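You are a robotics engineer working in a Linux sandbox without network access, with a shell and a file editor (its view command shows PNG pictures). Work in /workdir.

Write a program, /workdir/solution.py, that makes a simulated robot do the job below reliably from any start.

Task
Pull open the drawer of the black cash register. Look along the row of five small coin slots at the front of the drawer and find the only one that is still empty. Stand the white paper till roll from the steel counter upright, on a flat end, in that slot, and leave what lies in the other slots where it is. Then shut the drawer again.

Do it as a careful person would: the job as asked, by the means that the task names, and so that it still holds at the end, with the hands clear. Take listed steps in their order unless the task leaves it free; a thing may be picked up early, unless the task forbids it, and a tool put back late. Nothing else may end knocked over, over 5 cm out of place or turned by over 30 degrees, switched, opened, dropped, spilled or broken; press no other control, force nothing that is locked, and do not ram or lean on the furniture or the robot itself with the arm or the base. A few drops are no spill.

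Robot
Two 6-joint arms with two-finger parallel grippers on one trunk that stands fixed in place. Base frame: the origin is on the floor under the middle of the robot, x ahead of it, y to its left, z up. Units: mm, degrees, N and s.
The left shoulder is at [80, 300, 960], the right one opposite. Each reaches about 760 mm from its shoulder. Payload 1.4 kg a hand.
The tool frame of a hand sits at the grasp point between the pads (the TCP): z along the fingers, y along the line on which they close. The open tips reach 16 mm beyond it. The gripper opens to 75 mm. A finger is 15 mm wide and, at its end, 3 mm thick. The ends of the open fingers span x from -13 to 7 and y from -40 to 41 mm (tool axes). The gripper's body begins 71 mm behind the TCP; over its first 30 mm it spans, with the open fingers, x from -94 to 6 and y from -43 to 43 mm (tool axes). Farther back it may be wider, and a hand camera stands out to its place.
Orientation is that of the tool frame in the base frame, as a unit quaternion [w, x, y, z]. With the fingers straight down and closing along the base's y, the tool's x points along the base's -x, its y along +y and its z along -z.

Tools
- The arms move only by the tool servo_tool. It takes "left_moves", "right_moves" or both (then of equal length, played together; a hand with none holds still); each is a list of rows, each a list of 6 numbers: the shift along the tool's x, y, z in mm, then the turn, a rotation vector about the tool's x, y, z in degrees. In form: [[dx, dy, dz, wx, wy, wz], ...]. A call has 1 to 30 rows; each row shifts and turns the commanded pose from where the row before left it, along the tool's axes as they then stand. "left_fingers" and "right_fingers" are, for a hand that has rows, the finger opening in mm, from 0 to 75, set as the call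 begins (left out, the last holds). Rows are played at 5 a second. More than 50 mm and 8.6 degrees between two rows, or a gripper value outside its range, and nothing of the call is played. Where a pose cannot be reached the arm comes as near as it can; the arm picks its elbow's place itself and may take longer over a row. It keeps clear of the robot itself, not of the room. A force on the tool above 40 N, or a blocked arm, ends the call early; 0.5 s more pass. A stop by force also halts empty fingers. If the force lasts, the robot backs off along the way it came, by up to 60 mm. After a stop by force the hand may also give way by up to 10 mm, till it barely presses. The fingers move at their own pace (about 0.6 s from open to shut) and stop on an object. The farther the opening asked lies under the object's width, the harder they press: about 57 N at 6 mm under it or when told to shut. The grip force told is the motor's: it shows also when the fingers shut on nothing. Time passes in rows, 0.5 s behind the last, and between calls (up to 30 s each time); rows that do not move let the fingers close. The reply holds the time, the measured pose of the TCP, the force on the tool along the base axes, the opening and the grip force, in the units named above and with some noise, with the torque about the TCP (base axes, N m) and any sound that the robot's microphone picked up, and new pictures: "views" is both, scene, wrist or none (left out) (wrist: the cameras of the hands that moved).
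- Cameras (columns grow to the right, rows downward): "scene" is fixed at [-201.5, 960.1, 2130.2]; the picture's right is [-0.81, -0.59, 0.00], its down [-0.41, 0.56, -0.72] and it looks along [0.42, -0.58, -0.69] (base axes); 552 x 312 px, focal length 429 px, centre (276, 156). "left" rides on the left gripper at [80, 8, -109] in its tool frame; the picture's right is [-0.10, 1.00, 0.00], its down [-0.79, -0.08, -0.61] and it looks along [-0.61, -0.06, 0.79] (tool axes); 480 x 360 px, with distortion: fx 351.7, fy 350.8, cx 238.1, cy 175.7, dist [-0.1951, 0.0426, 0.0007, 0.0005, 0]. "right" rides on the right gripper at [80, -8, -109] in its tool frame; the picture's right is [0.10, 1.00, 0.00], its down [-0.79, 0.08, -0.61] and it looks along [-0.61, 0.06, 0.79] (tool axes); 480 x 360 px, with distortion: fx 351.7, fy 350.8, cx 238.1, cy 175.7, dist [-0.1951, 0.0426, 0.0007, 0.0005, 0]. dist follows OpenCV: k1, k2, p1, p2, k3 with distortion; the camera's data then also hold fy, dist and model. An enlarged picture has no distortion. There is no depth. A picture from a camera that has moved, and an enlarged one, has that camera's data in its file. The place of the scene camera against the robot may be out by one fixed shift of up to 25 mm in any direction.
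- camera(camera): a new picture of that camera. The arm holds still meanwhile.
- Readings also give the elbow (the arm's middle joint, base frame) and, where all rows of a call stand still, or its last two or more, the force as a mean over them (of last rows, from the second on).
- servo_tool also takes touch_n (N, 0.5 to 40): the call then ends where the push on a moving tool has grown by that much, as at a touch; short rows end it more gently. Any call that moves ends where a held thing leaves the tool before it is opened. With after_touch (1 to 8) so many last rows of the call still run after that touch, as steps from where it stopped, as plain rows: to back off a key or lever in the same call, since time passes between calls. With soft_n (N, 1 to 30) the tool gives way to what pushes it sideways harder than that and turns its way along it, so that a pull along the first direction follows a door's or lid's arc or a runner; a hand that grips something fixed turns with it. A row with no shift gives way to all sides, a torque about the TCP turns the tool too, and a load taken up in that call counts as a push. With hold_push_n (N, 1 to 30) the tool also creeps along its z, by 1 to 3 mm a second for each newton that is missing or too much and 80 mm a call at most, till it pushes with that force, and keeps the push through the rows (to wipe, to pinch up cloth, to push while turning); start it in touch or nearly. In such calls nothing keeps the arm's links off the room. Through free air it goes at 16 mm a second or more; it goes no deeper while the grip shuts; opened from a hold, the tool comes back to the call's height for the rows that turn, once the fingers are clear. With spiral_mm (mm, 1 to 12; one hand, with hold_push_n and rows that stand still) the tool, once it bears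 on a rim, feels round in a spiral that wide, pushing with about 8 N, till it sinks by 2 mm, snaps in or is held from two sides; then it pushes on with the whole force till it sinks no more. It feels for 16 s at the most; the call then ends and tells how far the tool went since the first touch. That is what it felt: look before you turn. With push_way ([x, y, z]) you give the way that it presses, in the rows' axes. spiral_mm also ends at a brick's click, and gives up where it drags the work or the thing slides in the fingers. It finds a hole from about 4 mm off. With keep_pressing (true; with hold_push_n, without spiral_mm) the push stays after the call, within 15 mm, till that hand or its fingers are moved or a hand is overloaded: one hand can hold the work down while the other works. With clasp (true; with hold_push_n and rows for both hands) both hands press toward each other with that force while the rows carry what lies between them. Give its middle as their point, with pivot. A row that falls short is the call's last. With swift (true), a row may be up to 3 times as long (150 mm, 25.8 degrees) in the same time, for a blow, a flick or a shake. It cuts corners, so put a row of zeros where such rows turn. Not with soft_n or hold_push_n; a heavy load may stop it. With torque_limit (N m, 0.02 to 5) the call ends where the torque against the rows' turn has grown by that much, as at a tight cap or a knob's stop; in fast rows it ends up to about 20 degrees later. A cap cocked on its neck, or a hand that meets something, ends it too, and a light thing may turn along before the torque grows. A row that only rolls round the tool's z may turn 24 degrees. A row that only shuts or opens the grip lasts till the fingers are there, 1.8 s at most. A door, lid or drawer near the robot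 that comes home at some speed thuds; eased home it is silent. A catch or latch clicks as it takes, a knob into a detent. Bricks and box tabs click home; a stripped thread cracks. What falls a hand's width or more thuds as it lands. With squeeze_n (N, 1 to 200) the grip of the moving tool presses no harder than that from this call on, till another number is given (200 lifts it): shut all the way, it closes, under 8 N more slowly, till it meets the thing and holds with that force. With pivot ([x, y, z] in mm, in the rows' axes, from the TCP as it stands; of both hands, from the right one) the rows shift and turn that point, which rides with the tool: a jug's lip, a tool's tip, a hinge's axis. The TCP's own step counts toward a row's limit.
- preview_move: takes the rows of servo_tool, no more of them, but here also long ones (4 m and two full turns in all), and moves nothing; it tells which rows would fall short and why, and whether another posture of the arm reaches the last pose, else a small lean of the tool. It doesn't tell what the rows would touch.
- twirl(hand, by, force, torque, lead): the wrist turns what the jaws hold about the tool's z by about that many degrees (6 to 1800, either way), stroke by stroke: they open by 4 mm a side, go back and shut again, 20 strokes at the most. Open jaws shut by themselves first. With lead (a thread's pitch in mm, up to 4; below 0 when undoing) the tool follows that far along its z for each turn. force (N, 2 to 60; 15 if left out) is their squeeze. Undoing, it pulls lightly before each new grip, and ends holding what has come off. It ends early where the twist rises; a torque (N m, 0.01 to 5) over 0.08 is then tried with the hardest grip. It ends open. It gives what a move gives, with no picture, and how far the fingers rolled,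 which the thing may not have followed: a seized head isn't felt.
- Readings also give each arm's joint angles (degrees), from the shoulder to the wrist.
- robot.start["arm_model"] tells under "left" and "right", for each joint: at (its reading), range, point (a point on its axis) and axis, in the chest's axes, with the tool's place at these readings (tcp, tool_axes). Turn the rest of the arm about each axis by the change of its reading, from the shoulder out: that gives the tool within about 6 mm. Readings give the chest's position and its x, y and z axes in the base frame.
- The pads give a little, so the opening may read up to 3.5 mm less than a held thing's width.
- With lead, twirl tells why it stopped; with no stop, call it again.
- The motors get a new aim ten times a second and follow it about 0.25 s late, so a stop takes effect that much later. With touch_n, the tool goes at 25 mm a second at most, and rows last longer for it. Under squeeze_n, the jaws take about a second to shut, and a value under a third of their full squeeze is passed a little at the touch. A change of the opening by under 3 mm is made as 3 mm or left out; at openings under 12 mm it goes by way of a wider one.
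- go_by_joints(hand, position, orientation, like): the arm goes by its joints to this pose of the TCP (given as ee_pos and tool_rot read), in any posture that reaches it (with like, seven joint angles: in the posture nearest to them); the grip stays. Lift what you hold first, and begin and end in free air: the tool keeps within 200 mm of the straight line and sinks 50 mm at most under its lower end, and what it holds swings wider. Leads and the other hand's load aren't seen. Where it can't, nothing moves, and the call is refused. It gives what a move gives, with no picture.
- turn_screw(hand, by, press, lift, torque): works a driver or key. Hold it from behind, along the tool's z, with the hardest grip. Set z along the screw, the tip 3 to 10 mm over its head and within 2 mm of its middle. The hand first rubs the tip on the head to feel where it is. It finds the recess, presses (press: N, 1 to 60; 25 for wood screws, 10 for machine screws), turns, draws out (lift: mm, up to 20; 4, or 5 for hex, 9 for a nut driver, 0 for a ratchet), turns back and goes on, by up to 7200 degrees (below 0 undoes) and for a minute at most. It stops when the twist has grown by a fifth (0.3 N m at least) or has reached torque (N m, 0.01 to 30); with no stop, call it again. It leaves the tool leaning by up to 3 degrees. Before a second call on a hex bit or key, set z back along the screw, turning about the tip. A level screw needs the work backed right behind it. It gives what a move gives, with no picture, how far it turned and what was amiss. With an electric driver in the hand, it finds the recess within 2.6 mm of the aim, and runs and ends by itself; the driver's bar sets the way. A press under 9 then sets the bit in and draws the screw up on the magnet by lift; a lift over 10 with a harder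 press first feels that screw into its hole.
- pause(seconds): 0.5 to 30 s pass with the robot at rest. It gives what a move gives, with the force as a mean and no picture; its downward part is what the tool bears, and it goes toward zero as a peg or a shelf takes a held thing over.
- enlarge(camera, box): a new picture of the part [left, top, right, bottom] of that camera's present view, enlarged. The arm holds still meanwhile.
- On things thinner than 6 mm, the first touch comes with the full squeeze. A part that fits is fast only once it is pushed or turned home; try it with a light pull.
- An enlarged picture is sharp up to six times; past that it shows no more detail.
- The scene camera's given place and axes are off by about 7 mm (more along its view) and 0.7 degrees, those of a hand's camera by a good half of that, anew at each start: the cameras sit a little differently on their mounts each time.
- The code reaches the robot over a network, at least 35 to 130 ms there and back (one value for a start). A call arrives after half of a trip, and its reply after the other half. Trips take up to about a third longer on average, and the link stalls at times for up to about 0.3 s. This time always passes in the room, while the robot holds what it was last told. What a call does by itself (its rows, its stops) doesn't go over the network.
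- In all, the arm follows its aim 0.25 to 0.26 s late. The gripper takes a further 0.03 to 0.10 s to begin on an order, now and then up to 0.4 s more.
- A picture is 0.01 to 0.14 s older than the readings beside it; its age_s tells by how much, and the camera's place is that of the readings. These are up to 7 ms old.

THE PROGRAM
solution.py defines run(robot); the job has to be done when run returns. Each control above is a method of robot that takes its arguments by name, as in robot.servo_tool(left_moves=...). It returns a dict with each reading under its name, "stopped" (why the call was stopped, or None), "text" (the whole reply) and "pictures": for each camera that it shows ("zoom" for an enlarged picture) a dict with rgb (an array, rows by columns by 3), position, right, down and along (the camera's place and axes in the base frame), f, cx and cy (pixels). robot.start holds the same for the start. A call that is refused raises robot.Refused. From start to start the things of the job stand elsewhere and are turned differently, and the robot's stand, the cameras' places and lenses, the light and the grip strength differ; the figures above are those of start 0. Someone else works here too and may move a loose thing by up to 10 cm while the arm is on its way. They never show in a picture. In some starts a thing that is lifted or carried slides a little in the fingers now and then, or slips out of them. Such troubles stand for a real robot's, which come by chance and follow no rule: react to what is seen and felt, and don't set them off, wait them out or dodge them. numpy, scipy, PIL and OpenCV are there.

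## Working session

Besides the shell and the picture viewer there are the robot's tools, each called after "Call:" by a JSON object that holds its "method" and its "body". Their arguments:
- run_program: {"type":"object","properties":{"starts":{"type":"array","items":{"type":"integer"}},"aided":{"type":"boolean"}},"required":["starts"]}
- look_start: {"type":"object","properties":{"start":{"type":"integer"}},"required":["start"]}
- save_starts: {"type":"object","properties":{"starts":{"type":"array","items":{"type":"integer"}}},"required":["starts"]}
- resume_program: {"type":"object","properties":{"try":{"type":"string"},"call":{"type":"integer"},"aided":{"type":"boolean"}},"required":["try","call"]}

Start 0 reads:
time_s: 0.0
left_ee_pos: [397.6, 299.2, 884.6]
left_tool_rot: [0.001, 0.005, 1.0, 0.002]
left_contact_force: [0.0, -0.1, 0.4]
left_ft_torque: [-0.02, 0.01, 0.01]
left_opening: 75.0
left_grip_force: 0.1
left_joint angles: [0.3, 26.7, 0.0, 93.3, 59.8, 90.2, -0.3]
left_elbow: [199.0, 299.2, 1196.0]
right_ee_pos: [396.5, -298.2, 884.0]
right_tool_rot: [-0.001, -0.004, 1.0, 0.003]
right_contact_force: [0.3, 0.3, -0.3]
right_ft_torque: [-0.01, 0.02, 0.0]
right_opening: 75.0
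right_grip_force: 0.0
right_joint angles: [0.2, 26.8, 0.0, 93.4, 59.9, 89.7, -0.3]
right_elbow: [199.0, -299.1, 1195.9]
chest position: [-0.0, -0.1, 959.9]
chest axes: [[1.0, 0.0, 0.0], [0.0, 1.0, 0.0], [0.0, 0.0, 1.0]]
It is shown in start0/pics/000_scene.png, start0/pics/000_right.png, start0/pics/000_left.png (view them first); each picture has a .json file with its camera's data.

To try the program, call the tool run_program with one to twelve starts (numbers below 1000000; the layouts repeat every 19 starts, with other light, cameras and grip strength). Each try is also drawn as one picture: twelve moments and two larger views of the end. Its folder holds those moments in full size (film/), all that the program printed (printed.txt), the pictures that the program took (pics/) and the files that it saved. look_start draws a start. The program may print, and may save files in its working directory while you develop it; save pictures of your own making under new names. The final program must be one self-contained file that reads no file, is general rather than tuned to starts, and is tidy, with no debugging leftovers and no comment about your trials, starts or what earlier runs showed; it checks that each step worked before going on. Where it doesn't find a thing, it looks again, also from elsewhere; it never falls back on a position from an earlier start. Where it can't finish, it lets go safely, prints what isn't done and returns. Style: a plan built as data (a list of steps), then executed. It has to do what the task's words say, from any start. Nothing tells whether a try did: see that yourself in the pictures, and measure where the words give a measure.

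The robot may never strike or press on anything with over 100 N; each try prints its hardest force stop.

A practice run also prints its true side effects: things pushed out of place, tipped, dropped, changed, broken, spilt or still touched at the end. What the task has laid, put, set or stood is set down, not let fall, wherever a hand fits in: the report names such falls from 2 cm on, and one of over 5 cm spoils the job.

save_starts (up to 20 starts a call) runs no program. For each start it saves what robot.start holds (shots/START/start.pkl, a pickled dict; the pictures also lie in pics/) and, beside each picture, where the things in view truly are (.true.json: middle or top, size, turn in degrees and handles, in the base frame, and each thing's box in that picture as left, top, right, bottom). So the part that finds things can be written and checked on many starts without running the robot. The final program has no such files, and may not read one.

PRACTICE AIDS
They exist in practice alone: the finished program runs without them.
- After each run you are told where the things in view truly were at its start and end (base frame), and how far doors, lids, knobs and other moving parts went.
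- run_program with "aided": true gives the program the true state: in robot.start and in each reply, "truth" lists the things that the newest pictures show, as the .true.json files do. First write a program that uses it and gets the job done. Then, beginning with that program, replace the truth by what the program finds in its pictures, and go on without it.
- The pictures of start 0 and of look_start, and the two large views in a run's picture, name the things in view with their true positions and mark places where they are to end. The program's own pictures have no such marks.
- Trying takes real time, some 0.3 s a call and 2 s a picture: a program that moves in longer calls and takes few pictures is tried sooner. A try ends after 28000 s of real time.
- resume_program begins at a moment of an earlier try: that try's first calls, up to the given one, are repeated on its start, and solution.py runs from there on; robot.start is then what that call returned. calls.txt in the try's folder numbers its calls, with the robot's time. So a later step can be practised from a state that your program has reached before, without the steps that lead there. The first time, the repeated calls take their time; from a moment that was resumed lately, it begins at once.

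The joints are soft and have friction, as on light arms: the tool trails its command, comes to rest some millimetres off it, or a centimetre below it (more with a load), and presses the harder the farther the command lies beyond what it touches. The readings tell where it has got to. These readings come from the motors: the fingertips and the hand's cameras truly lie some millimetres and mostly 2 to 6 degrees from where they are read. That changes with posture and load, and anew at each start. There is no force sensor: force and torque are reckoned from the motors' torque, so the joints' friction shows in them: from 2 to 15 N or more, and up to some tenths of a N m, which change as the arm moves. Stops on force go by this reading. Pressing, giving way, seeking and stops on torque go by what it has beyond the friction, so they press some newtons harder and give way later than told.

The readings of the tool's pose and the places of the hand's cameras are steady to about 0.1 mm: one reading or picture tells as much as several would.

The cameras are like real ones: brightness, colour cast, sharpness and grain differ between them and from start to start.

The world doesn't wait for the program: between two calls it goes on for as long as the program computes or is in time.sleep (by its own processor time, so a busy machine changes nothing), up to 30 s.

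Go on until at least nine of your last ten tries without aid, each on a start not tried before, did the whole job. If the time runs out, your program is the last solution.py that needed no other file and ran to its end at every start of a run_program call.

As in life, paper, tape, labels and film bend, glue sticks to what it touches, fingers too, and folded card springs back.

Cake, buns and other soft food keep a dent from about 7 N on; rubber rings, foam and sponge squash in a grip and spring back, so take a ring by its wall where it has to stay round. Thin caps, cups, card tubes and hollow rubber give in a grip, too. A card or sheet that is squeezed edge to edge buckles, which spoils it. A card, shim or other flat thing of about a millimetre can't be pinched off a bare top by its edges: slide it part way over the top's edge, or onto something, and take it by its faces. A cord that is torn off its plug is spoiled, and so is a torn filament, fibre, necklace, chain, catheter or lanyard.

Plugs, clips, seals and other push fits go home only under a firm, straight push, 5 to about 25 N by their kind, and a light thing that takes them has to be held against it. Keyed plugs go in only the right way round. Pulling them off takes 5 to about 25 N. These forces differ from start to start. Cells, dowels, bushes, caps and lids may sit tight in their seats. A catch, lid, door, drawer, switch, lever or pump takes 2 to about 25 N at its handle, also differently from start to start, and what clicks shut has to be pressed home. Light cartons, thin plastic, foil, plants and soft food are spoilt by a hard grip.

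```bash
cd /workdir; ls -laR . | head -50; cat start0/pics/*.json; nproc; free -g; python3 -V; python3 -c "import cv2, numpy, scipy; print(cv2.__version__, numpy.__version__, scipy.__version__)"
```

```text
.:
total 16
drwxr-xr-x  4 agent agent 4096 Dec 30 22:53 .
drwxr-xr-x 22 root  root  4096 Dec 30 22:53 ..
drwxr-xr-x  2 agent agent 4096 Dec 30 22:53 pics
drwxr-xr-x  3 agent agent 4096 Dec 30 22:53 start0

./pics:
total 8
drwxr-xr-x 2 agent agent 4096 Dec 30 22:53 .
drwxr-xr-x 4 agent agent 4096 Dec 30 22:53 ..

./start0:
total 12
drwxr-xr-x 3 agent agent 4096 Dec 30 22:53 .
drwxr-xr-x 4 agent agent 4096 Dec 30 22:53 ..
drwxr-xr-x 2 agent agent 4096 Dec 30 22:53 pics

./start0/pics:
total 660
drwxr-xr-x 2 agent agent   4096 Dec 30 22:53 .
drwxr-xr-x 3 agent agent   4096 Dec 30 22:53 ..
-rw-r--r-- 1 agent agent    273 Jan  1  1970 000_left.json
-rw-r--r-- 1 agent agent 214143 Jan  1  1970 000_left.png
-rw-r--r-- 1 agent agent    271 Jan  1  1970 000_right.json
-rw-r--r-- 1 agent agent 188444 Jan  1  1970 000_right.png
-rw-r--r-- 1 agent agent    198 Jan  1  1970 000_scene.json
-rw-r--r-- 1 agent agent 243681 Jan  1  1970 000_scene.png
{"position": [316.7, 307.3, 993.3], "right": [0.1072, 0.9942, 0.0044], "down": [0.7852, -0.0874, 0.613], "along": [0.6099, -0.0622, -0.7901], "f": 351.7, "cx": 238.1, "cy": 175.7, "fy": 350.8, "dist": [-0.1951, 0.0426, 0.0007, 0.0005, 0], "model": "radial", "age_s": 0.025}{"position": [316.9, -306.0, 992.7], "right": [-0.1066, 0.9943, 0.0056], "down": [0.788, 0.081, 0.6103], "along": [0.6063, 0.0695, -0.7922], "f": 351.7, "cx": 238.1, "cy": 175.7, "fy": 350.8, "dist": [-0.1951, 0.0426, 0.0007, 0.0005, 0], "model": "radial", "age_s": 0.04}{"position": [-201.5, 960.1, 2130.2], "right": [-0.8087, -0.5883, 0.0], "down": [-0.4074, 0.5601, -0.7213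], "along": [0.4243, -0.5833, -0.6926], "f": 428.6, "cx": 276.0, "cy": 156.0, "age_s": 0.085}2
               total        used        free      shared  buff/cache   available
Mem:               3           0           3           0           0           3
Swap:              0           0           0
Python 3.13.15
4.12.0 2.3.5 1.16.1
```

View /workdir/start0/pics/000_scene.png

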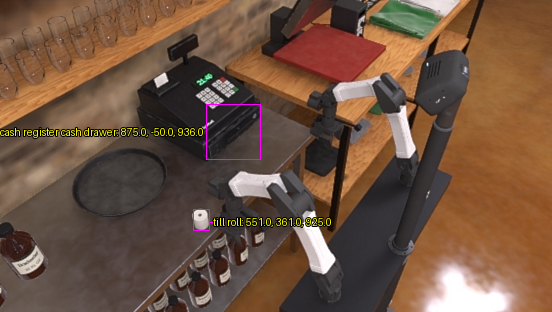

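View /workdir/start0/pics/000_right.png

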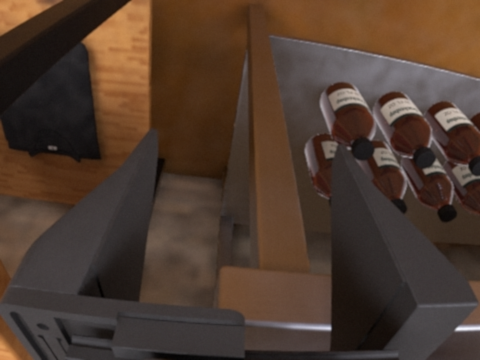

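View /workdir/start0/pics/000_left.png

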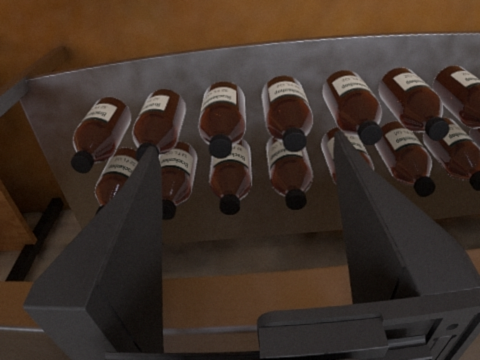

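Call:
{"method": "save_starts", "body": {"starts": [0,1,2,3,4,5,6,7,8,9,10,11,12,13,14,15,16,17,18]}}

```text
shots/0: start.pkl, pics/000_scene.true.json, pics/000_right.true.json, pics/000_left.true.json
shots/1: start.pkl, pics/000_scene.true.json, pics/000_right.true.json, pics/000_left.true.json
shots/2: start.pkl, pics/000_scene.true.json, pics/000_right.true.json, pics/000_left.true.json
shots/3: start.pkl, pics/000_scene.true.json, pics/000_right.true.json, pics/000_left.true.json
shots/4: start.pkl, pics/000_scene.true.json, pics/000_right.true.json, pics/000_left.true.json
shots/5: start.pkl, pics/000_scene.true.json, pics/000_right.true.json, pics/000_left.true.json
shots/6: start.pkl, pics/000_scene.true.json, pics/000_right.true.json, pics/000_left.true.json
shots/7: start.pkl, pics/000_scene.true.json, pics/000_right.true.json, pics/000_left.true.json
shots/8: start.pkl, pics/000_scene.true.json, pics/000_right.true.json, pics/000_left.true.json
shots/9: start.pkl, pics/000_scene.true.json, pics/000_right.true.json, pics/000_left.true.json
shots/10: start.pkl, pics/000_scene.true.json, pics/000_right.true.json, pics/000_left.true.json
shots/11: start.pkl, pics/000_scene.true.json, pics/000_right.true.json, pics/000_left.true.json
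shots/12: start.pkl, pics/000_scene.true.json, pics/000_right.true.json, pics/000_left.true.json
shots/13: start.pkl, pics/000_scene.true.json, pics/000_right.true.json, pics/000_left.true.json
shots/14: start.pkl, pics/000_scene.true.json, pics/000_right.true.json, pics/000_left.true.json
shots/15: start.pkl, pics/000_scene.true.json, pics/000_right.true.json, pics/000_left.true.json
shots/16: start.pkl, pics/000_scene.true.json, pics/000_right.true.json, pics/000_left.true.json
shots/17: start.pkl, pics/000_scene.true.json, pics/000_right.true.json, pics/000_left.true.json
shots/18: start.pkl, pics/000_scene.true.json, pics/000_right.true.json, pics/000_left.true.json
```

Call:
{"method": "look_start", "body": {"start": 1}}

```text
time_s: 0.0
left_ee_pos: [397.0, 299.6, 885.9]
left_tool_rot: [0.0, 0.004, 1.0, 0.002]
left_contact_force: [-0.1, 0.8, 0.2]
left_ft_torque: [0.0, 0.02, -0.02]
left_opening: 74.9
left_grip_force: 0.1
left_joint angles: [0.3, 26.7, 0.0, 93.1, 60.2, 90.3, -0.3]
left_elbow: [198.0, 299.1, 1196.2]
right_ee_pos: [397.5, -301.2, 884.8]
right_tool_rot: [0.002, 0.0, 1.0, 0.002]
right_contact_force: [-0.2, -0.5, 0.0]
right_ft_torque: [-0.01, 0.03, -0.01]
right_opening: 74.9
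right_grip_force: 0.1
right_joint angles: [-0.3, 26.7, 0.0, 93.4, 59.8, 89.7, -0.3]
right_elbow: [197.9, -301.3, 1196.0]
chest position: [-0.1, 0.0, 960.0]
chest axes: [[1.0, 0.0, 0.0], [0.0, 1.0, 0.0], [0.0, 0.0, 1.0]]
pictures: runs/002_start1/pics/000_scene.png, runs/002_start1/pics/000_right.png, runs/002_start1/pics/000_left.png
```

```bash
cd /workdir; for i in 0 1 2; do cat shots/$i/pics/000_scene.true.json; echo; cat shots/$i/pics/000_left.true.json; echo; done; python3 -c "
import pickle,pprint
d=pickle.load(open('shots/0/start.pkl','rb'))
for k,v in d.items():
    if k=='pictures':
        for c,p in v.items(): print(c,{a:(b if a!='rgb' else b.shape) for a,b in p.items()})
    else: print(k); pprint.pprint(v,width=200)
"
```

```text
{"time_s": 0.0, "things": [{"name": "cash register cash drawer", "centre": [875.0, -50.0, 936.0], "handles": [[706.0, -50.0, 956.0]], "moves": "slides", "axis": [-1.0, 0.0, 0.0], "now": 0.0, "shut_open": [0.0, 300.0], "box": [206, 104, 260, 159]}, {"name": "till roll", "centre": [551.0, 361.0, 925.0], "size": [50.0, 50.0, 50.0], "yaw": 143.0, "tilt": 0, "foot_top_z": [900.0, 950.0], "box": [193, 209, 209, 230]}]}
{"time_s": 0.0, "things": [{"name": "cash register cash drawer", "centre": [875.0, -50.0, 936.0], "handles": [[706.0, -50.0, 956.0]], "moves": "slides", "axis": [-1.0, 0.0, 0.0], "now": 0.0, "shut_open": [0.0, 300.0]}, {"name": "till roll", "centre": [551.0, 361.0, 925.0], "size": [50.0, 50.0, 50.0], "yaw": 143.0, "tilt": 0, "foot_top_z": [900.0, 950.0]}]}
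{"time_s": 0.0, "things": [{"name": "cash register cash drawer", "centre": [825.0, -100.0, 936.0], "handles": [[656.0, -100.0, 956.0]], "moves": "slides", "axis": [-1.0, 0.0, 0.0], "now": -0.0, "shut_open": [0.0, 300.0], "box": [174, 71, 243, 156]}, {"name": "till roll", "centre": [611.0, 147.0, 925.0], "size": [50.0, 50.0, 50.0], "yaw": -56.0, "tilt": 0, "foot_top_z": [900.0, 950.0], "box": [173, 174, 195, 199]}, {"name": "cash register cash key", "centre": [777.0, -219.0, 1054.0], "handles": [[777.0, -219.0, 1055.0]], "moves": "slides", "axis": [0.3, 0.0, -0.95], "now": -0.0, "shut_open": [0.0, 2.0], "box": [202, 49, 210, 57]}]}
{"time_s": 0.0, "things": [{"name": "cash register cash drawer", "centre": [825.0, -100.0, 936.0], "handles": [[656.0, -100.0, 956.0]], "moves": "slides", "axis": [-1.0, 0.0, 0.0], "now": -0.0, "shut_open": [0.0, 300.0]}, {"name": "till roll", "centre": [611.0, 147.0, 925.0], "size": [50.0, 50.0, 50.0], "yaw": -56.0, "tilt": 0, "foot_top_z": [900.0, 950.0]}, {"name": "cash register cash key", "centre": [777.0, -219.0, 1054.0], "handles": [[777.0, -219.0, 1055.0]], "moves": "slides", "axis": [0.3, 0.0, -0.95], "now": -0.0, "shut_open": [0.0, 2.0]}]}
{"time_s": 0.0, "things": [{"name": "cash register cash drawer", "centre": [875.0, -100.0, 936.0], "handles": [[706.0, -100.0, 956.0]], "moves": "slides", "axis": [-1.0, 0.0, 0.0], "now": 0.0, "shut_open": [0.0, 300.0], "box": [358, 209, 438, 312]}, {"name": "till roll", "centre": [518.0, 290.0, 925.0], "size": [50.0, 50.0, 50.0], "yaw": 67.0, "tilt": 0, "foot_top_z": [900.0, 950.0], "box": [368, 136, 390, 163]}]}
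{"time_s": 0.0, "things": [{"name": "cash register cash drawer", "centre": [875.0, -100.0, 936.0], "handles": [[706.0, -100.0, 956.0]], "moves": "slides", "axis": [-1.0, 0.0, 0.0], "now": 0.0, "shut_open": [0.0, 300.0]}, {"name": "till roll", "centre": [518.0, 290.0, 925.0], "size": [50.0, 50.0, 50.0], "yaw": 67.0, "tilt": 0, "foot_top_z": [900.0, 950.0]}]}
stopped
None
text
('time_s: 0.0\n'
 'left_ee_pos: [397.6, 299.2, 884.6]\n'
 'left_tool_rot: [0.001, 0.005, 1.0, 0.002]\n'
 'left_contact_force: [0.0, -0.1, 0.4]\n'
 'left_ft_torque: [-0.02, 0.01, 0.01]\n'
 'left_opening: 75.0\n'
 'left_grip_force: 0.1\n'
 'left_joint angles: [0.3, 26.7, 0.0, 93.3, 59.8, 90.2, -0.3]\n'
 'left_elbow: [199.0, 299.2, 1196.0]\n'
 'right_ee_pos: [396.5, -298.2, 884.0]\n'
 'right_tool_rot: [-0.001, -0.004, 1.0, 0.003]\n'
 'right_contact_force: [0.3, 0.3, -0.3]\n'
 'right_ft_torque: [-0.01, 0.02, 0.0]\n'
 'right_opening: 75.0\n'
 'right_grip_force: 0.0\n'
 'right_joint angles: [0.2, 26.8, 0.0, 93.4, 59.9, 89.7, -0.3]\n'
 'right_elbow: [199.0, -299.1, 1195.9]\n'
 'chest position: [-0.0, -0.1, 959.9]\n'
 'chest axes: [[1.0, 0.0, 0.0], [0.0, 1.0, 0.0], [0.0, 0.0, 1.0]]')
time_s
0.0
left_ee_pos
[397.6, 299.2, 884.6]
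left_tool_rot
[0.001, 0.005, 1.0, 0.002]
left_contact_force
[0.0, -0.1, 0.4]
left_ft_torque
[-0.02, 0.01, 0.01]
left_opening
75.0
left_grip_force
0.1
left_joint angles
[0.3, 26.7, 0.0, 93.3, 59.8, 90.2, -0.3]
left_elbow
[199.0, 299.2, 1196.0]
right_ee_pos
[396.5, -298.2, 884.0]
right_tool_rot
[-0.001, -0.004, 1.0, 0.003]
right_contact_force
[0.3, 0.3, -0.3]
right_ft_torque
[-0.01, 0.02, 0.0]
right_opening
75.0
right_grip_force
0.0
right_joint angles
[0.2, 26.8, 0.0, 93.4, 59.9, 89.7, -0.3]
right_elbow
[199.0, -299.1, 1195.9]
chest position
[-0.0, -0.1, 959.9]
chest axes
[[1.0, 0.0, 0.0], [0.0, 1.0, 0.0], [0.0, 0.0, 1.0]]
scene {'position': array([-201.5,  960.1, 2130.2]), 'right': array([-0.8087, -0.5883,  0.    ]), 'down': array([-0.4074,  0.5601, -0.7213]), 'along': array([ 0.4243, -0.5833, -0.6926]), 'f': 428.6, 'cx': 276.0, 'cy': 156.0, 'age_s': 0.085, 'rgb': (312, 552, 3)}
right {'position': array([ 316.9, -306. ,  992.7]), 'right': array([-0.1066,  0.9943,  0.0056]), 'down': array([0.788 , 0.081 , 0.6103]), 'along': array([ 0.6063,  0.0695, -0.7922]), 'f': 351.7, 'cx': 238.1, 'cy': 175.7, 'fy': 350.8, 'dist': array([-0.1951,  0.0426,  0.0007,  0.0005,  0.    ]), 'model': 'radial', 'age_s': 0.04, 'rgb': (360, 480, 3)}
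left {'position': array([316.7, 307.3, 993.3]), 'right': array([0.1072, 0.9942, 0.0044]), 'down': array([ 0.7852, -0.0874,  0.613 ]), 'along': array([ 0.6099, -0.0622, -0.7901]), 'f': 351.7, 'cx': 238.1, 'cy': 175.7, 'fy': 350.8, 'dist': array([-0.1951,  0.0426,  0.0007,  0.0005,  0.    ]), 'model': 'radial', 'age_s': 0.025, 'rgb': (360, 480, 3)}
arm_model
{'left': {'at': [0.3, 26.72, 0.0, 93.31, 59.83, 90.25, -0.27],
          'axis': [[0.0, 0.0, -1.0], [0.0052, 1.0, 0.0], [0.0, 0.0, 0.0], [0.0052, 1.0, 0.0], [0.0052, 1.0, 0.0], [1.0, -0.0052, 0.0024], [-0.0024, -0.0043, 1.0]],
          'point': [[60.0, 300.0, -40.9], [80.0, 299.9, 0.0], [80.0, 299.9, 0.0], [198.7, 299.3, 235.8], [440.8, 298.0, 165.1], [480.5, 297.8, 91.2], [441.1, 298.2, 55.8]],
          'range': [[-148.0, 173.0], [-88.0, 118.0], [0.0, 0.0], [2.0, 175.0], [-88.0, 88.0], [2.0, 178.0], [-118.0, 118.0]],
          'slides': [False, False, False, False, False, False, False],
          'tcp': [397.4, 299.2, -75.3],
          'tool_axes': [[-1.0, 0.0098, -0.0024], [0.0098, 0.9999, 0.0043], [0.0024, 0.0043, -1.0]]},
 'right': {'at': [0.23, 26.81, 0.0, 93.37, 59.95, 89.68, -0.28],
           'axis': [[0.0, 0.0, 1.0], [-0.0039, 1.0, 0.0], [0.0, 0.0, 0.0], [-0.0039, 1.0, 0.0], [-0.0039, 1.0, 0.0], [-1.0, -0.0039, 0.0023], [-0.0023, 0.0055, -1.0]],
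           'point': [[60.0, -300.0, -40.9], [80.0, -299.9, 0.0], [80.0, -299.9, 0.0], [199.1, -299.4, 235.6], [441.0, -298.5, 164.3], [480.4, -298.3, 90.2], [440.8, -298.3, 55.0]],
           'range': [[-148.0, 173.0], [-88.0, 118.0], [0.0, 0.0], [2.0, 175.0], [-88.0, 88.0], [2.0, 178.0], [-118.0, 118.0]],
           'slides': [False, False, False, False, False, False, False],
           'tcp': [396.5, -298.0, -75.9],
           'tool_axes': [[-1.0, -0.0088, 0.0022], [-0.0088, 0.9999, 0.0056], [-0.0023, 0.0055, -1.0]]}}
```

```bash
cd /workdir; mkdir -p tmp; python3 -c "
from PIL import Image, ImageDraw
import pickle
for part in range(2):
    ids=list(range(19))[part*10:part*10+10]
    W=Image.new('RGB',(552*3,312*4))
    for k,i in enumerate(ids):
        d=pickle.load(open(f'shots/{i}/start.pkl','rb'))
        im=Image.fromarray(d['pictures']['scene']['rgb']); ImageDraw.Draw(im).text((5,5),str(i)+' '+str(im.size),fill='yellow')
        W.paste(im,(552*(k%3),312*(k//3)))
    W.save(f'tmp/all{part}.png')
"
```

```text
(no output)
```

View /workdir/tmp/all0.png

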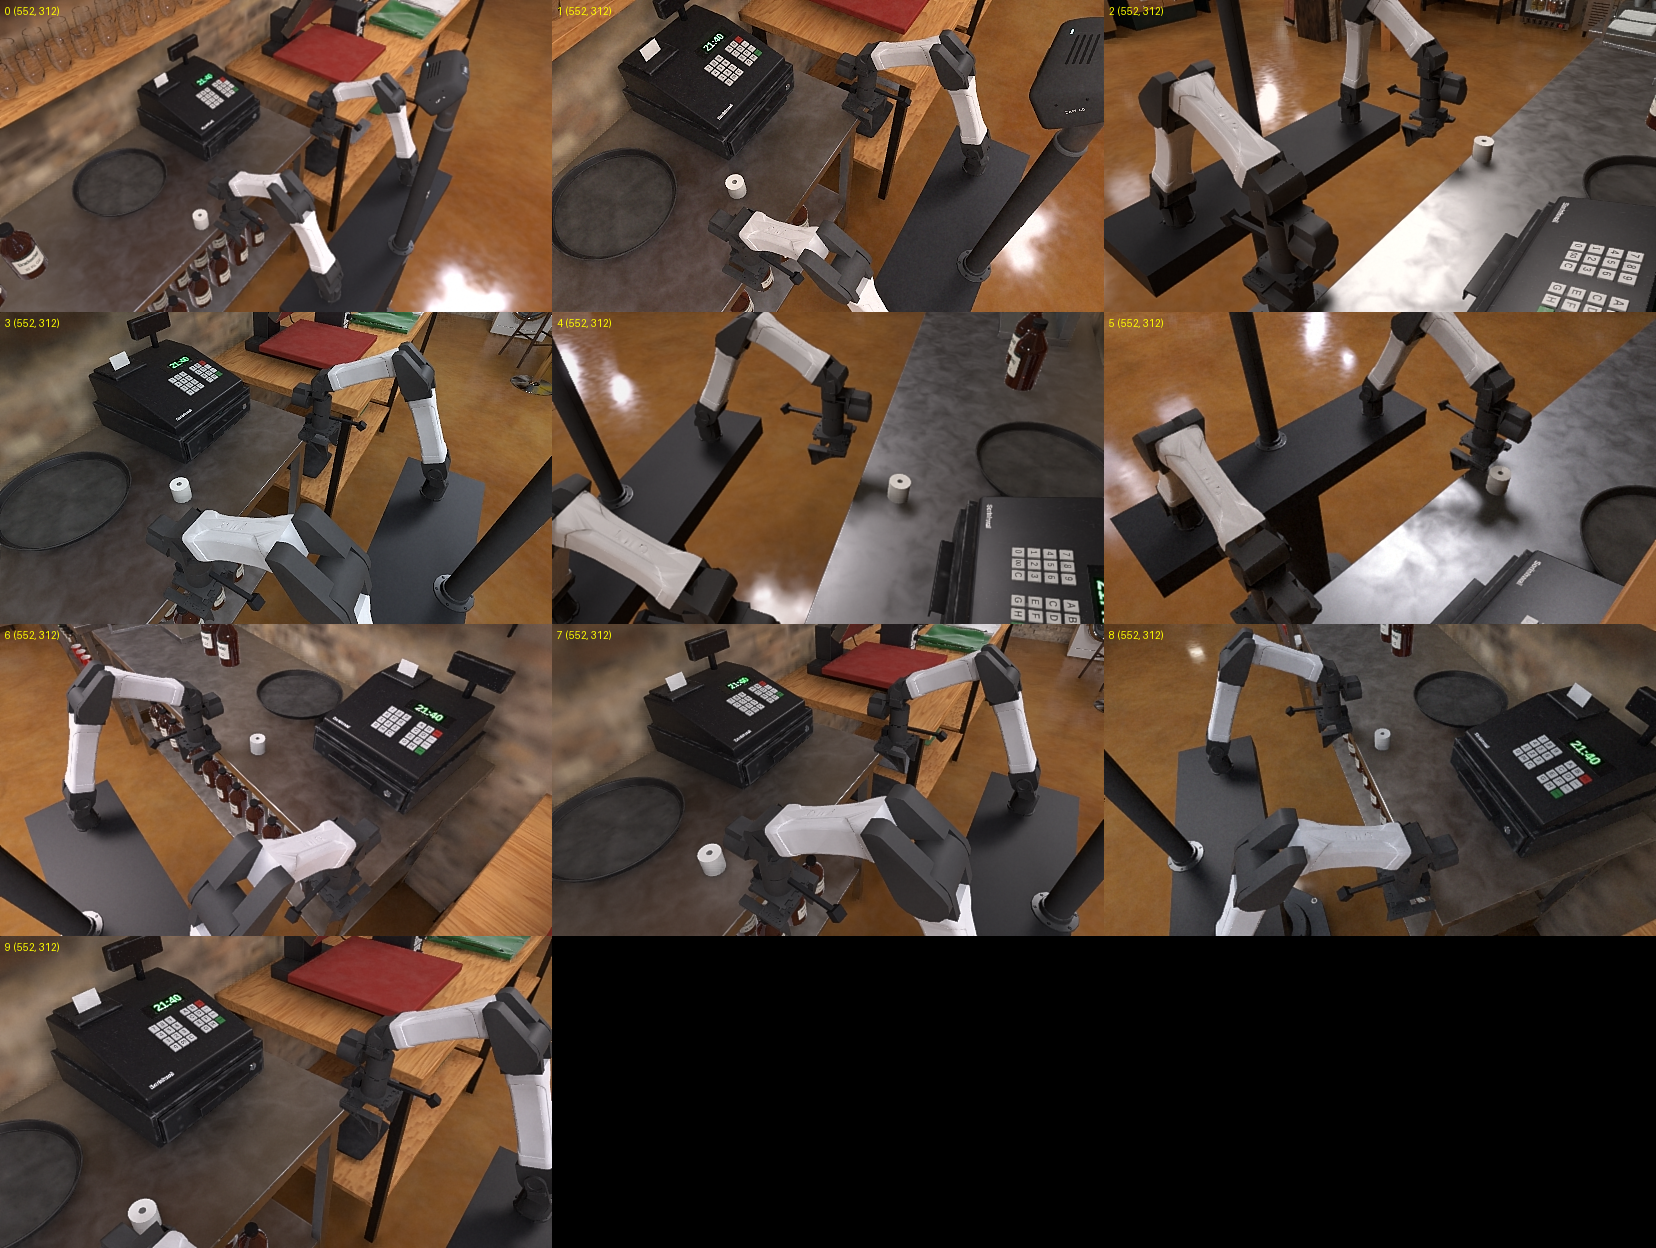

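View /workdir/tmp/all1.png

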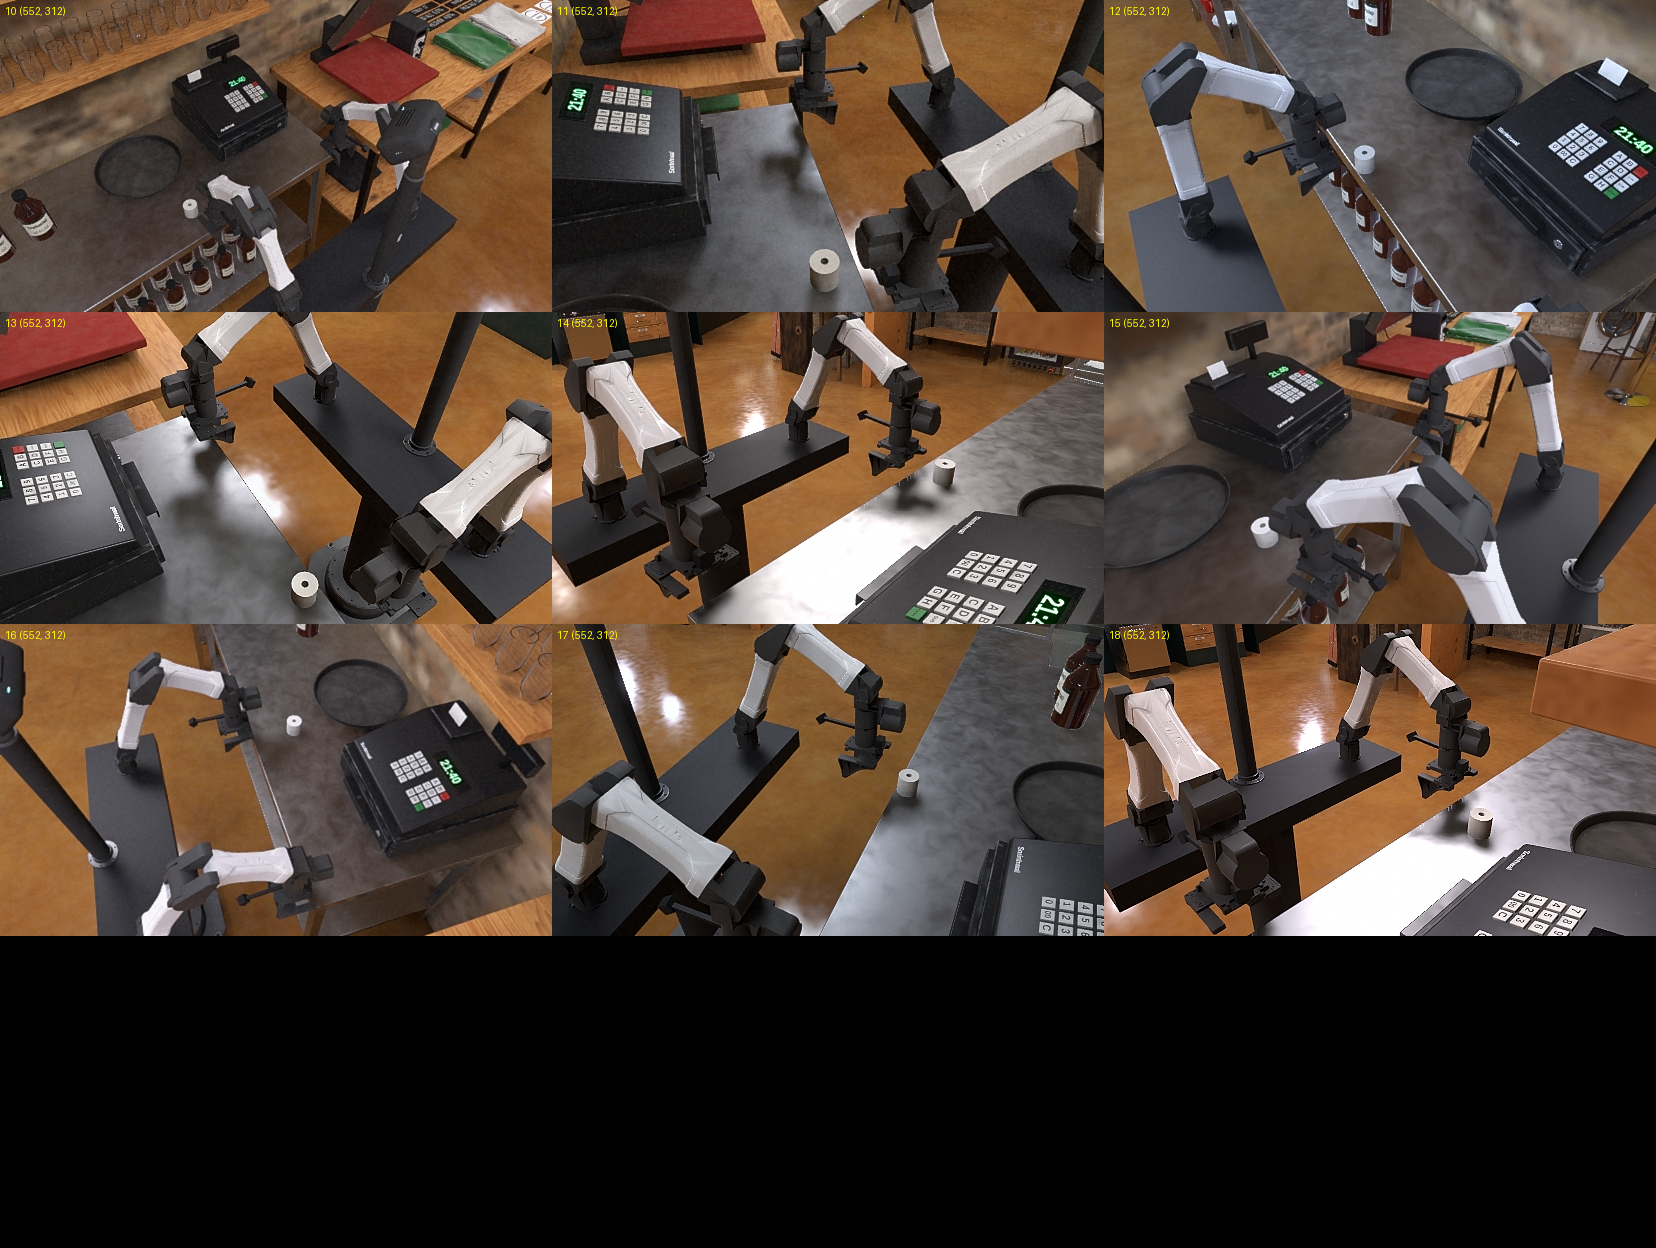

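```bash
cd /workdir; python3 -c "
import pickle,json
import numpy as np
for i in range(19):
    d=pickle.load(open(f'shots/{i}/start.pkl','rb'))
    t=json.load(open(f'shots/{i}/pics/000_scene.true.json'))['things']
    s=d['pictures']['scene']
    print(i, [(x['name'][-8:],x.get('handles',x['centre']),x.get('axis',x.get('size')),x.get('tilt')) for x in t])
    print('    ',s['position'],s['f'],s['rgb'].shape,d['left_ee_pos'],d['right_ee_pos'],d['chest position'],d['pictures']['left']['f'])
"
```

```text
0 [('h drawer', [[706.0, -50.0, 956.0]], [-1.0, 0.0, 0.0], None), ('ill roll', [551.0, 361.0, 925.0], [50.0, 50.0, 50.0], 0)]
     [-201.5  960.1 2130.2] 428.6 (312, 552, 3) [397.6, 299.2, 884.6] [396.5, -298.2, 884.0] [-0.0, -0.1, 959.9] 351.7
1 [('h drawer', [[656.0, -100.0, 956.0]], [-1.0, 0.0, 0.0], None), ('ill roll', [611.0, 147.0, 925.0], [50.0, 50.0, 50.0], 0), ('cash key', [[777.0, -219.0, 1055.0]], [0.3, 0.0, -0.95], None)]
     [  72.8  568.7 1976. ] 428.6 (312, 552, 3) [397.0, 299.6, 885.9] [397.5, -301.2, 884.8] [-0.1, 0.0, 960.0] 351.7
2 [('h drawer', [[706.0, -100.0, 956.0]], [-1.0, 0.0, 0.0], None), ('ill roll', [518.0, 290.0, 925.0], [50.0, 50.0, 50.0], 0)]
     [ 877.7 -601.2 1500.6] 422.9 (312, 552, 3) [305.8, 299.9, 885.1] [398.1, -302.7, 884.4] [0.1, -0.0, 959.9] 351.7
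3 [('h drawer', [[706.0, -150.0, 956.0]], [-1.0, 0.0, 0.0], None), ('ill roll', [666.0, 126.0, 925.0], [50.0, 50.0, 50.0], 0)]
     [ 138.   494.8 1580.7] 311.5 (312, 552, 3) [395.1, 300.5, 891.0] [398.6, -300.0, 884.3] [-0.1, 0.2, 960.0] 351.7
4 [('h drawer', [[756.0, -50.0, 956.0]], [-1.0, 0.0, 0.0], None), ('ill roll', [642.0, 190.0, 925.0], [50.0, 50.0, 50.0], 0)]
     [ 684.4 -547.6 1657. ] 428.6 (312, 552, 3) [397.1, 301.4, 886.1] [398.1, -298.8, 884.9] [-0.1, 0.1, 960.0] 351.7
5 [('h drawer', [[656.0, -100.0, 956.0]], [-1.0, 0.0, 0.0], None), ('ill roll', [526.0, 261.0, 925.0], [50.0, 50.0, 50.0], 0)]
     [ 842.2 -421.5 1641.1] 428.6 (312, 552, 3) [398.0, 303.1, 886.6] [398.7, -302.9, 885.6] [0.1, -0.0, 960.1] 351.7
6 [('h drawer', [[706.0, -100.0, 956.0]], [-1.0, 0.0, 0.0], None), ('ill roll', [601.0, 195.0, 925.0], [50.0, 50.0, 50.0], 0)]
     [ 137.1 -429.9 1612. ] 314.1 (312, 552, 3) [397.7, 301.8, 884.6] [394.0, -302.3, 884.5] [0.0, 0.1, 960.0] 351.7
7 [('h drawer', [[706.0, -100.0, 956.0]], [-1.0, 0.0, 0.0], None), ('ill roll', [622.0, 305.0, 925.0], [50.0, 50.0, 50.0], 0)]
     [ 153.7  565.4 1528.6] 333.0 (312, 552, 3) [394.5, 297.1, 891.5] [397.7, -301.9, 884.4] [-0.1, -0.1, 959.9] 351.7
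8 [('h drawer', [[706.0, -150.0, 956.0]], [-1.0, 0.0, 0.0], None), ('ill roll', [572.0, 174.0, 925.0], [50.0, 50.0, 50.0], 0)]
     [ 296.  -536.  1632.4] 320.6 (312, 552, 3) [397.9, 300.7, 884.8] [397.2, -300.6, 884.1] [-0.2, -0.1, 960.1] 351.7
9 [('h drawer', [[706.0, -100.0, 956.0]], [-1.0, 0.0, 0.0], None), ('ill roll', [616.0, 215.0, 925.0], [50.0, 50.0, 50.0], 0)]
     [ 135.7  410.9 1625.8] 428.6 (312, 552, 3) [395.7, 302.8, 888.1] [397.1, -301.8, 884.0] [0.0, -0.1, 960.1] 351.7
10 [('h drawer', [[656.0, -50.0, 956.0]], [-1.0, 0.0, 0.0], None), ('ill roll', [556.0, 355.0, 925.0], [50.0, 50.0, 50.0], 0)]
     [-351.8  708.2 2213.7] 428.6 (312, 552, 3) [398.8, 302.9, 886.1] [398.1, -299.9, 884.7] [-0.2, 0.2, 959.9] 351.7
11 [('h drawer', [[706.0, -100.0, 956.0]], [-1.0, 0.0, 0.0], None), ('ill roll', [554.0, 225.0, 925.0], [50.0, 50.0, 50.0], 0)]
     [ 651.6  640.5 1529.3] 427.6 (312, 552, 3) [393.9, 301.9, 890.0] [397.0, -300.9, 884.6] [-0.2, 0.1, 960.0] 351.7
12 [('h drawer', [[656.0, -50.0, 956.0]], [-1.0, 0.0, 0.0], None), ('ill roll', [467.0, 249.0, 925.0], [50.0, 50.0, 50.0], 0), ('cash key', [[777.0, -169.0, 1055.0]], [0.3, 0.0, -0.95], None)]
     [ 158.9 -417.  1681.1] 428.6 (312, 552, 3) [305.6, 300.7, 885.7] [398.6, -301.0, 884.9] [0.0, -0.0, 960.1] 351.7
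13 [('h drawer', [[656.0, -150.0, 956.0]], [-1.0, 0.0, 0.0], None), ('ill roll', [478.0, 211.0, 925.0], [50.0, 50.0, 50.0], 0), ('cash key', [[777.0, -269.0, 1055.0]], [0.3, 0.0, -0.95], None)]
     [ 707.4  493.4 1676.1] 412.1 (312, 552, 3) [305.3, 302.5, 885.5] [397.2, -299.6, 884.8] [0.1, 0.1, 960.1] 351.7
14 [('h drawer', [[706.0, -100.0, 956.0]], [-1.0, 0.0, 0.0], None), ('ill roll', [569.0, 320.0, 925.0], [50.0, 50.0, 50.0], 0)]
     [ 971.8 -543.8 1448.3] 428.6 (312, 552, 3) [397.9, 301.5, 885.1] [396.7, -302.0, 884.2] [0.1, -0.0, 960.0] 351.7
15 [('h drawer', [[706.0, -100.0, 956.0]], [-1.0, 0.0, 0.0], None), ('ill roll', [631.0, 282.0, 925.0], [50.0, 50.0, 50.0], 0)]
     [ 188.8  579.5 1501.3] 321.9 (312, 552, 3) [398.4, 300.7, 884.7] [396.9, -300.7, 884.0] [-0.0, 0.1, 960.0] 351.7
16 [('h drawer', [[706.0, -100.0, 956.0]], [-1.0, 0.0, 0.0], None), ('ill roll', [640.0, 258.0, 925.0], [50.0, 50.0, 50.0], 0)]
     [ 291.6 -618.2 2004. ] 416.4 (312, 552, 3) [396.9, 297.3, 885.2] [398.4, -297.7, 884.3] [0.2, 0.0, 959.9] 351.7
17 [('h drawer', [[756.0, -100.0, 956.0]], [-1.0, 0.0, 0.0], None), ('ill roll', [569.0, 252.0, 925.0], [50.0, 50.0, 50.0], 0)]
     [ 745.  -553.6 1636.7] 428.6 (312, 552, 3) [394.4, 300.1, 889.3] [397.7, -299.6, 882.5] [-0.0, 0.1, 960.1] 351.7
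18 [('h drawer', [[706.0, -100.0, 956.0]], [-1.0, 0.0, 0.0], None), ('ill roll', [605.0, 196.0, 925.0], [50.0, 50.0, 50.0], 0)]
     [ 977.5 -521.3 1474.2] 428.6 (312, 552, 3) [396.8, 300.8, 884.9] [397.1, -300.8, 884.7] [0.0, -0.0, 960.1] 351.7
```

```bash
cd /workdir; cat > solution.py <<'EOF'
import numpy as np, json
def run(robot):
    t=[x for x in robot.start['truth'] if 'drawer' in x['name']][0] if isinstance(robot.start['truth'],list) else None
    print(robot.start['truth'])
    s=robot.start['pictures']['scene']
    def proj(p):
        d=np.array(p)-s['position']
        z=d@s['along']
        return np.array([s['cx']+s['f']*(d@s['right'])/z, s['cy']+s['f']*(d@s['down'])/z])
    h=np.array(t['handles'][0])
    c=proj(h)
    for w in (80,45):
        c2=np.clip(c,[w,w*0.6],[552-w,312-w*0.6])
        r=robot.enlarge(camera='scene',box=[int(c2[0]-w),int(c2[1]-w*0.6),int(c2[0]+w),int(c2[1]+w*0.6)])
        print(r['text'])
        print({k:(v if k!='rgb' else v.shape) for k,v in r['pictures']['zoom'].items()})
EOF
```

```text
(no output)
```

Call:
{"method": "run_program", "body": {"starts": [9,12,11], "aided": true}}

```text
start 9: the program ran to its end; ended at 0 s after 2 calls; force stops 0; side effects: none; picture: runs/003_start9/film.png
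truly, at the start (base frame, mm): cash register cash drawer middle [875.0, -100.0, 936.0], slid to 0.0 (shut 0.0, open 300.0); till roll middle [616.0, 215.0, 925.0], turned 44.0 degrees
truly, at the end (base frame, mm): cash register cash drawer middle [875.0, -100.0, 936.0], slid to 0.0 (shut 0.0, open 300.0); till roll middle [616.0, 215.0, 925.0], turned 44.0 degrees
truly, parts that move: cash register cash drawer slides from 0 (shut) to 300 (open) mm: 0 at the start, 0 to 0 on the way, 0 at the end
[{'name': 'cash register cash drawer', 'centre': [875.0, -100.0, 936.0], 'handles': [[706.0, -100.0, 956.0]], 'moves': 'slides', 'axis': [-1.0, 0.0, 0.0], 'now': 0.0, 'shut_open': [0.0, 300.0]}, {'name': 'till roll', 'centre': [616.0, 215.0, 925.0], 'size': [50.0, 50.0, 50.0], 'yaw': 44.0, 'tilt': 0, 'foot_top_z': [900.0, 950.0]}]
3.25 times; it has an f, cx and cy of its own
{'position': array([ 135.7,  410.9, 1625.8]), 'right': array([-0.7872, -0.6167,  0.    ]), 'down': array([-0.4096,  0.5228, -0.7476]), 'along': array([ 0.4611, -0.5885, -0.6641]), 'f': 1393.0, 'cx': 461.2, 'cy': 156.0, 'age_s': 0.121, 'rgb': (312, 552, 3)}
5.78 times; it has an f, cx and cy of its own
{'position': array([ 135.7,  410.9, 1625.8]), 'right': array([-0.7872, -0.6167,  0.    ]), 'down': array([-0.4096,  0.5228, -0.7476]), 'along': array([ 0.4611, -0.5885, -0.6641]), 'f': 2476.4, 'cx': 605.3, 'cy': 156.0, 'age_s': 0.114, 'rgb': (312, 552, 3)}

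start 12: the program ran to its end; ended at 0 s after 2 calls; force stops 0; side effects: none; picture: runs/003_start12/film.png
truly, at the start (base frame, mm): cash register cash drawer middle [825.0, -50.0, 936.0], slid to 0.0 (shut 0.0, open 300.0); till roll middle [467.0, 249.0, 925.0], turned 49.0 degrees; cash register cash key middle [777.0, -169.0, 1054.0], slid to -0.0 (shut 0.0, open 2.0)
truly, at the end (base frame, mm): cash register cash drawer middle [825.0, -50.0, 936.0], slid to 0.0 (shut 0.0, open 300.0); till roll middle [467.0, 249.0, 925.0], turned 49.0 degrees; second cash register coin slot top [742.0, 12.0, 923.0], turned -90.0 degrees; cash register cash key middle [777.0, -169.0, 1054.0], slid to -0.0 (shut 0.0, open 2.0); beer token middle [762.0, -50.0, 926.0], turned 0.0 degrees
truly, parts that move: cash register cash drawer slides from 0 (shut) to 300 (open) mm: 0 at the start, 0 to 0 on the way, 0 at the end; cash register cash key slides from 0 (shut) to 2 (open) mm: -0 at the start, -0 to -0 on the way, -0 at the end
[{'name': 'cash register cash drawer', 'centre': [825.0, -50.0, 936.0], 'handles': [[656.0, -50.0, 956.0]], 'moves': 'slides', 'axis': [-1.0, 0.0, 0.0], 'now': 0.0, 'shut_open': [0.0, 300.0]}, {'name': 'till roll', 'centre': [467.0, 249.0, 925.0], 'size': [50.0, 50.0, 50.0], 'yaw': 49.0, 'tilt': 0, 'foot_top_z': [900.0, 950.0]}, {'name': 'cash register cash key', 'centre': [777.0, -169.0, 1054.0], 'handles': [[777.0, -169.0, 1055.0]], 'moves': 'slides', 'axis': [0.3, 0.0, -0.95], 'now': -0.0, 'shut_open': [0.0, 2.0]}]
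3.25 times; it has an f, cx and cy of its own
{'position': array([ 158.9, -417. , 1681.1]), 'right': array([ 0.8694, -0.4942,  0.    ]), 'down': array([-0.3555, -0.6254, -0.6946]), 'along': array([ 0.3432,  0.6039, -0.7194]), 'f': 1393.0, 'cx': -104.2, 'cy': 9.8, 'age_s': 0.124, 'rgb': (312, 552, 3)}
5.78 times; it has an f, cx and cy of its own
{'position': array([ 158.9, -417. , 1681.1]), 'right': array([ 0.8694, -0.4942,  0.    ]), 'down': array([-0.3555, -0.6254, -0.6946]), 'along': array([ 0.3432,  0.6039, -0.7194]), 'f': 2476.4, 'cx': -400.0, 'cy': -104.0, 'age_s': 0.08, 'rgb': (312, 552, 3)}

start 11: the program ran to its end; ended at 0 s after 2 calls; force stops 0; side effects: none; picture: runs/003_start11/film.png
truly, at the start (base frame, mm): cash register cash drawer middle [875.0, -100.0, 936.0], slid to 0.0 (shut 0.0, open 300.0); till roll middle [554.0, 225.0, 925.0], turned -84.0 degrees
truly, at the end (base frame, mm): cash register cash drawer middle [875.0, -100.0, 936.0], slid to 0.0 (shut 0.0, open 300.0); till roll middle [554.0, 225.0, 925.0], turned -84.0 degrees
truly, parts that move: cash register cash drawer slides from 0 (shut) to 300 (open) mm: 0 at the start, 0 to 0 on the way, 0 at the end
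[{'name': 'cash register cash drawer', 'centre': [875.0, -100.0, 936.0], 'handles': [[706.0, -100.0, 956.0]], 'moves': 'slides', 'axis': [-1.0, 0.0, 0.0], 'now': 0.0, 'shut_open': [0.0, 300.0]}, {'name': 'till roll', 'centre': [554.0, 225.0, 925.0], 'size': [50.0, 50.0, 50.0], 'yaw': -84.0, 'tilt': 0, 'foot_top_z': [900.0, 950.0]}]
3.25 times; it has an f, cx and cy of its own
{'position': array([ 651.6,  640.5, 1529.3]), 'right': array([-0.96  ,  0.2799,  0.    ]), 'down': array([ 0.1757,  0.6025, -0.7785]), 'along': array([-0.2179, -0.7474, -0.6276]), 'f': 1389.8, 'cx': 679.0, 'cy': 143.0, 'age_s': 0.038, 'rgb': (312, 552, 3)}
5.78 times; it has an f, cx and cy of its own
{'position': array([ 651.6,  640.5, 1529.3]), 'right': array([-0.96  ,  0.2799,  0.    ]), 'down': array([ 0.1757,  0.6025, -0.7785]), 'along': array([-0.2179, -0.7474, -0.6276]), 'f': 2470.7, 'cx': 992.4, 'cy': 132.9, 'age_s': 0.052, 'rgb': (312, 552, 3)}
```

```bash
cd /workdir; ls -R runs/003_start9; cat runs/003_start9/calls.txt; python3 -c "
from PIL import Image
import glob
fs=[f for s in (9,12,11) for f in sorted(glob.glob(f'runs/003_start{s}/pics/*zoom*.png'))]
print(fs)
W=Image.new('RGB',(552*2,312*3))
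for k,f in enumerate(fs): W.paste(Image.open(f),(552*(k%2),312*(k//2)))
W=W.point(lambda v:int(255*(v/255)**0.6)).resize((1656,1404),Image.LANCZOS)
W.save('tmp/a.png')"
```

```text
runs/003_start9:
calls.txt
film
film.png
pics
printed.txt
solution.py

runs/003_start9/film:
00_0s.png
01_0s.png
02_0s.png
03_0s.png
04_0s.png
05_0s.png
06_0s.png
07_0s.png
08_0s.png
09_0s.png
10_0s.png
11_0s.png

runs/003_start9/pics:
000_left.json
000_left.png
000_right.json
000_right.png
000_scene.json
000_scene.png
001_zoom.json
001_zoom.png
002_zoom.json
002_zoom.png
1 0.1 s enlarge
2 0.1 s enlarge
['runs/003_start9/pics/001_zoom.png', 'runs/003_start9/pics/002_zoom.png', 'runs/003_start12/pics/001_zoom.png', 'runs/003_start12/pics/002_zoom.png', 'runs/003_start11/pics/001_zoom.png', 'runs/003_start11/pics/002_zoom.png']
```

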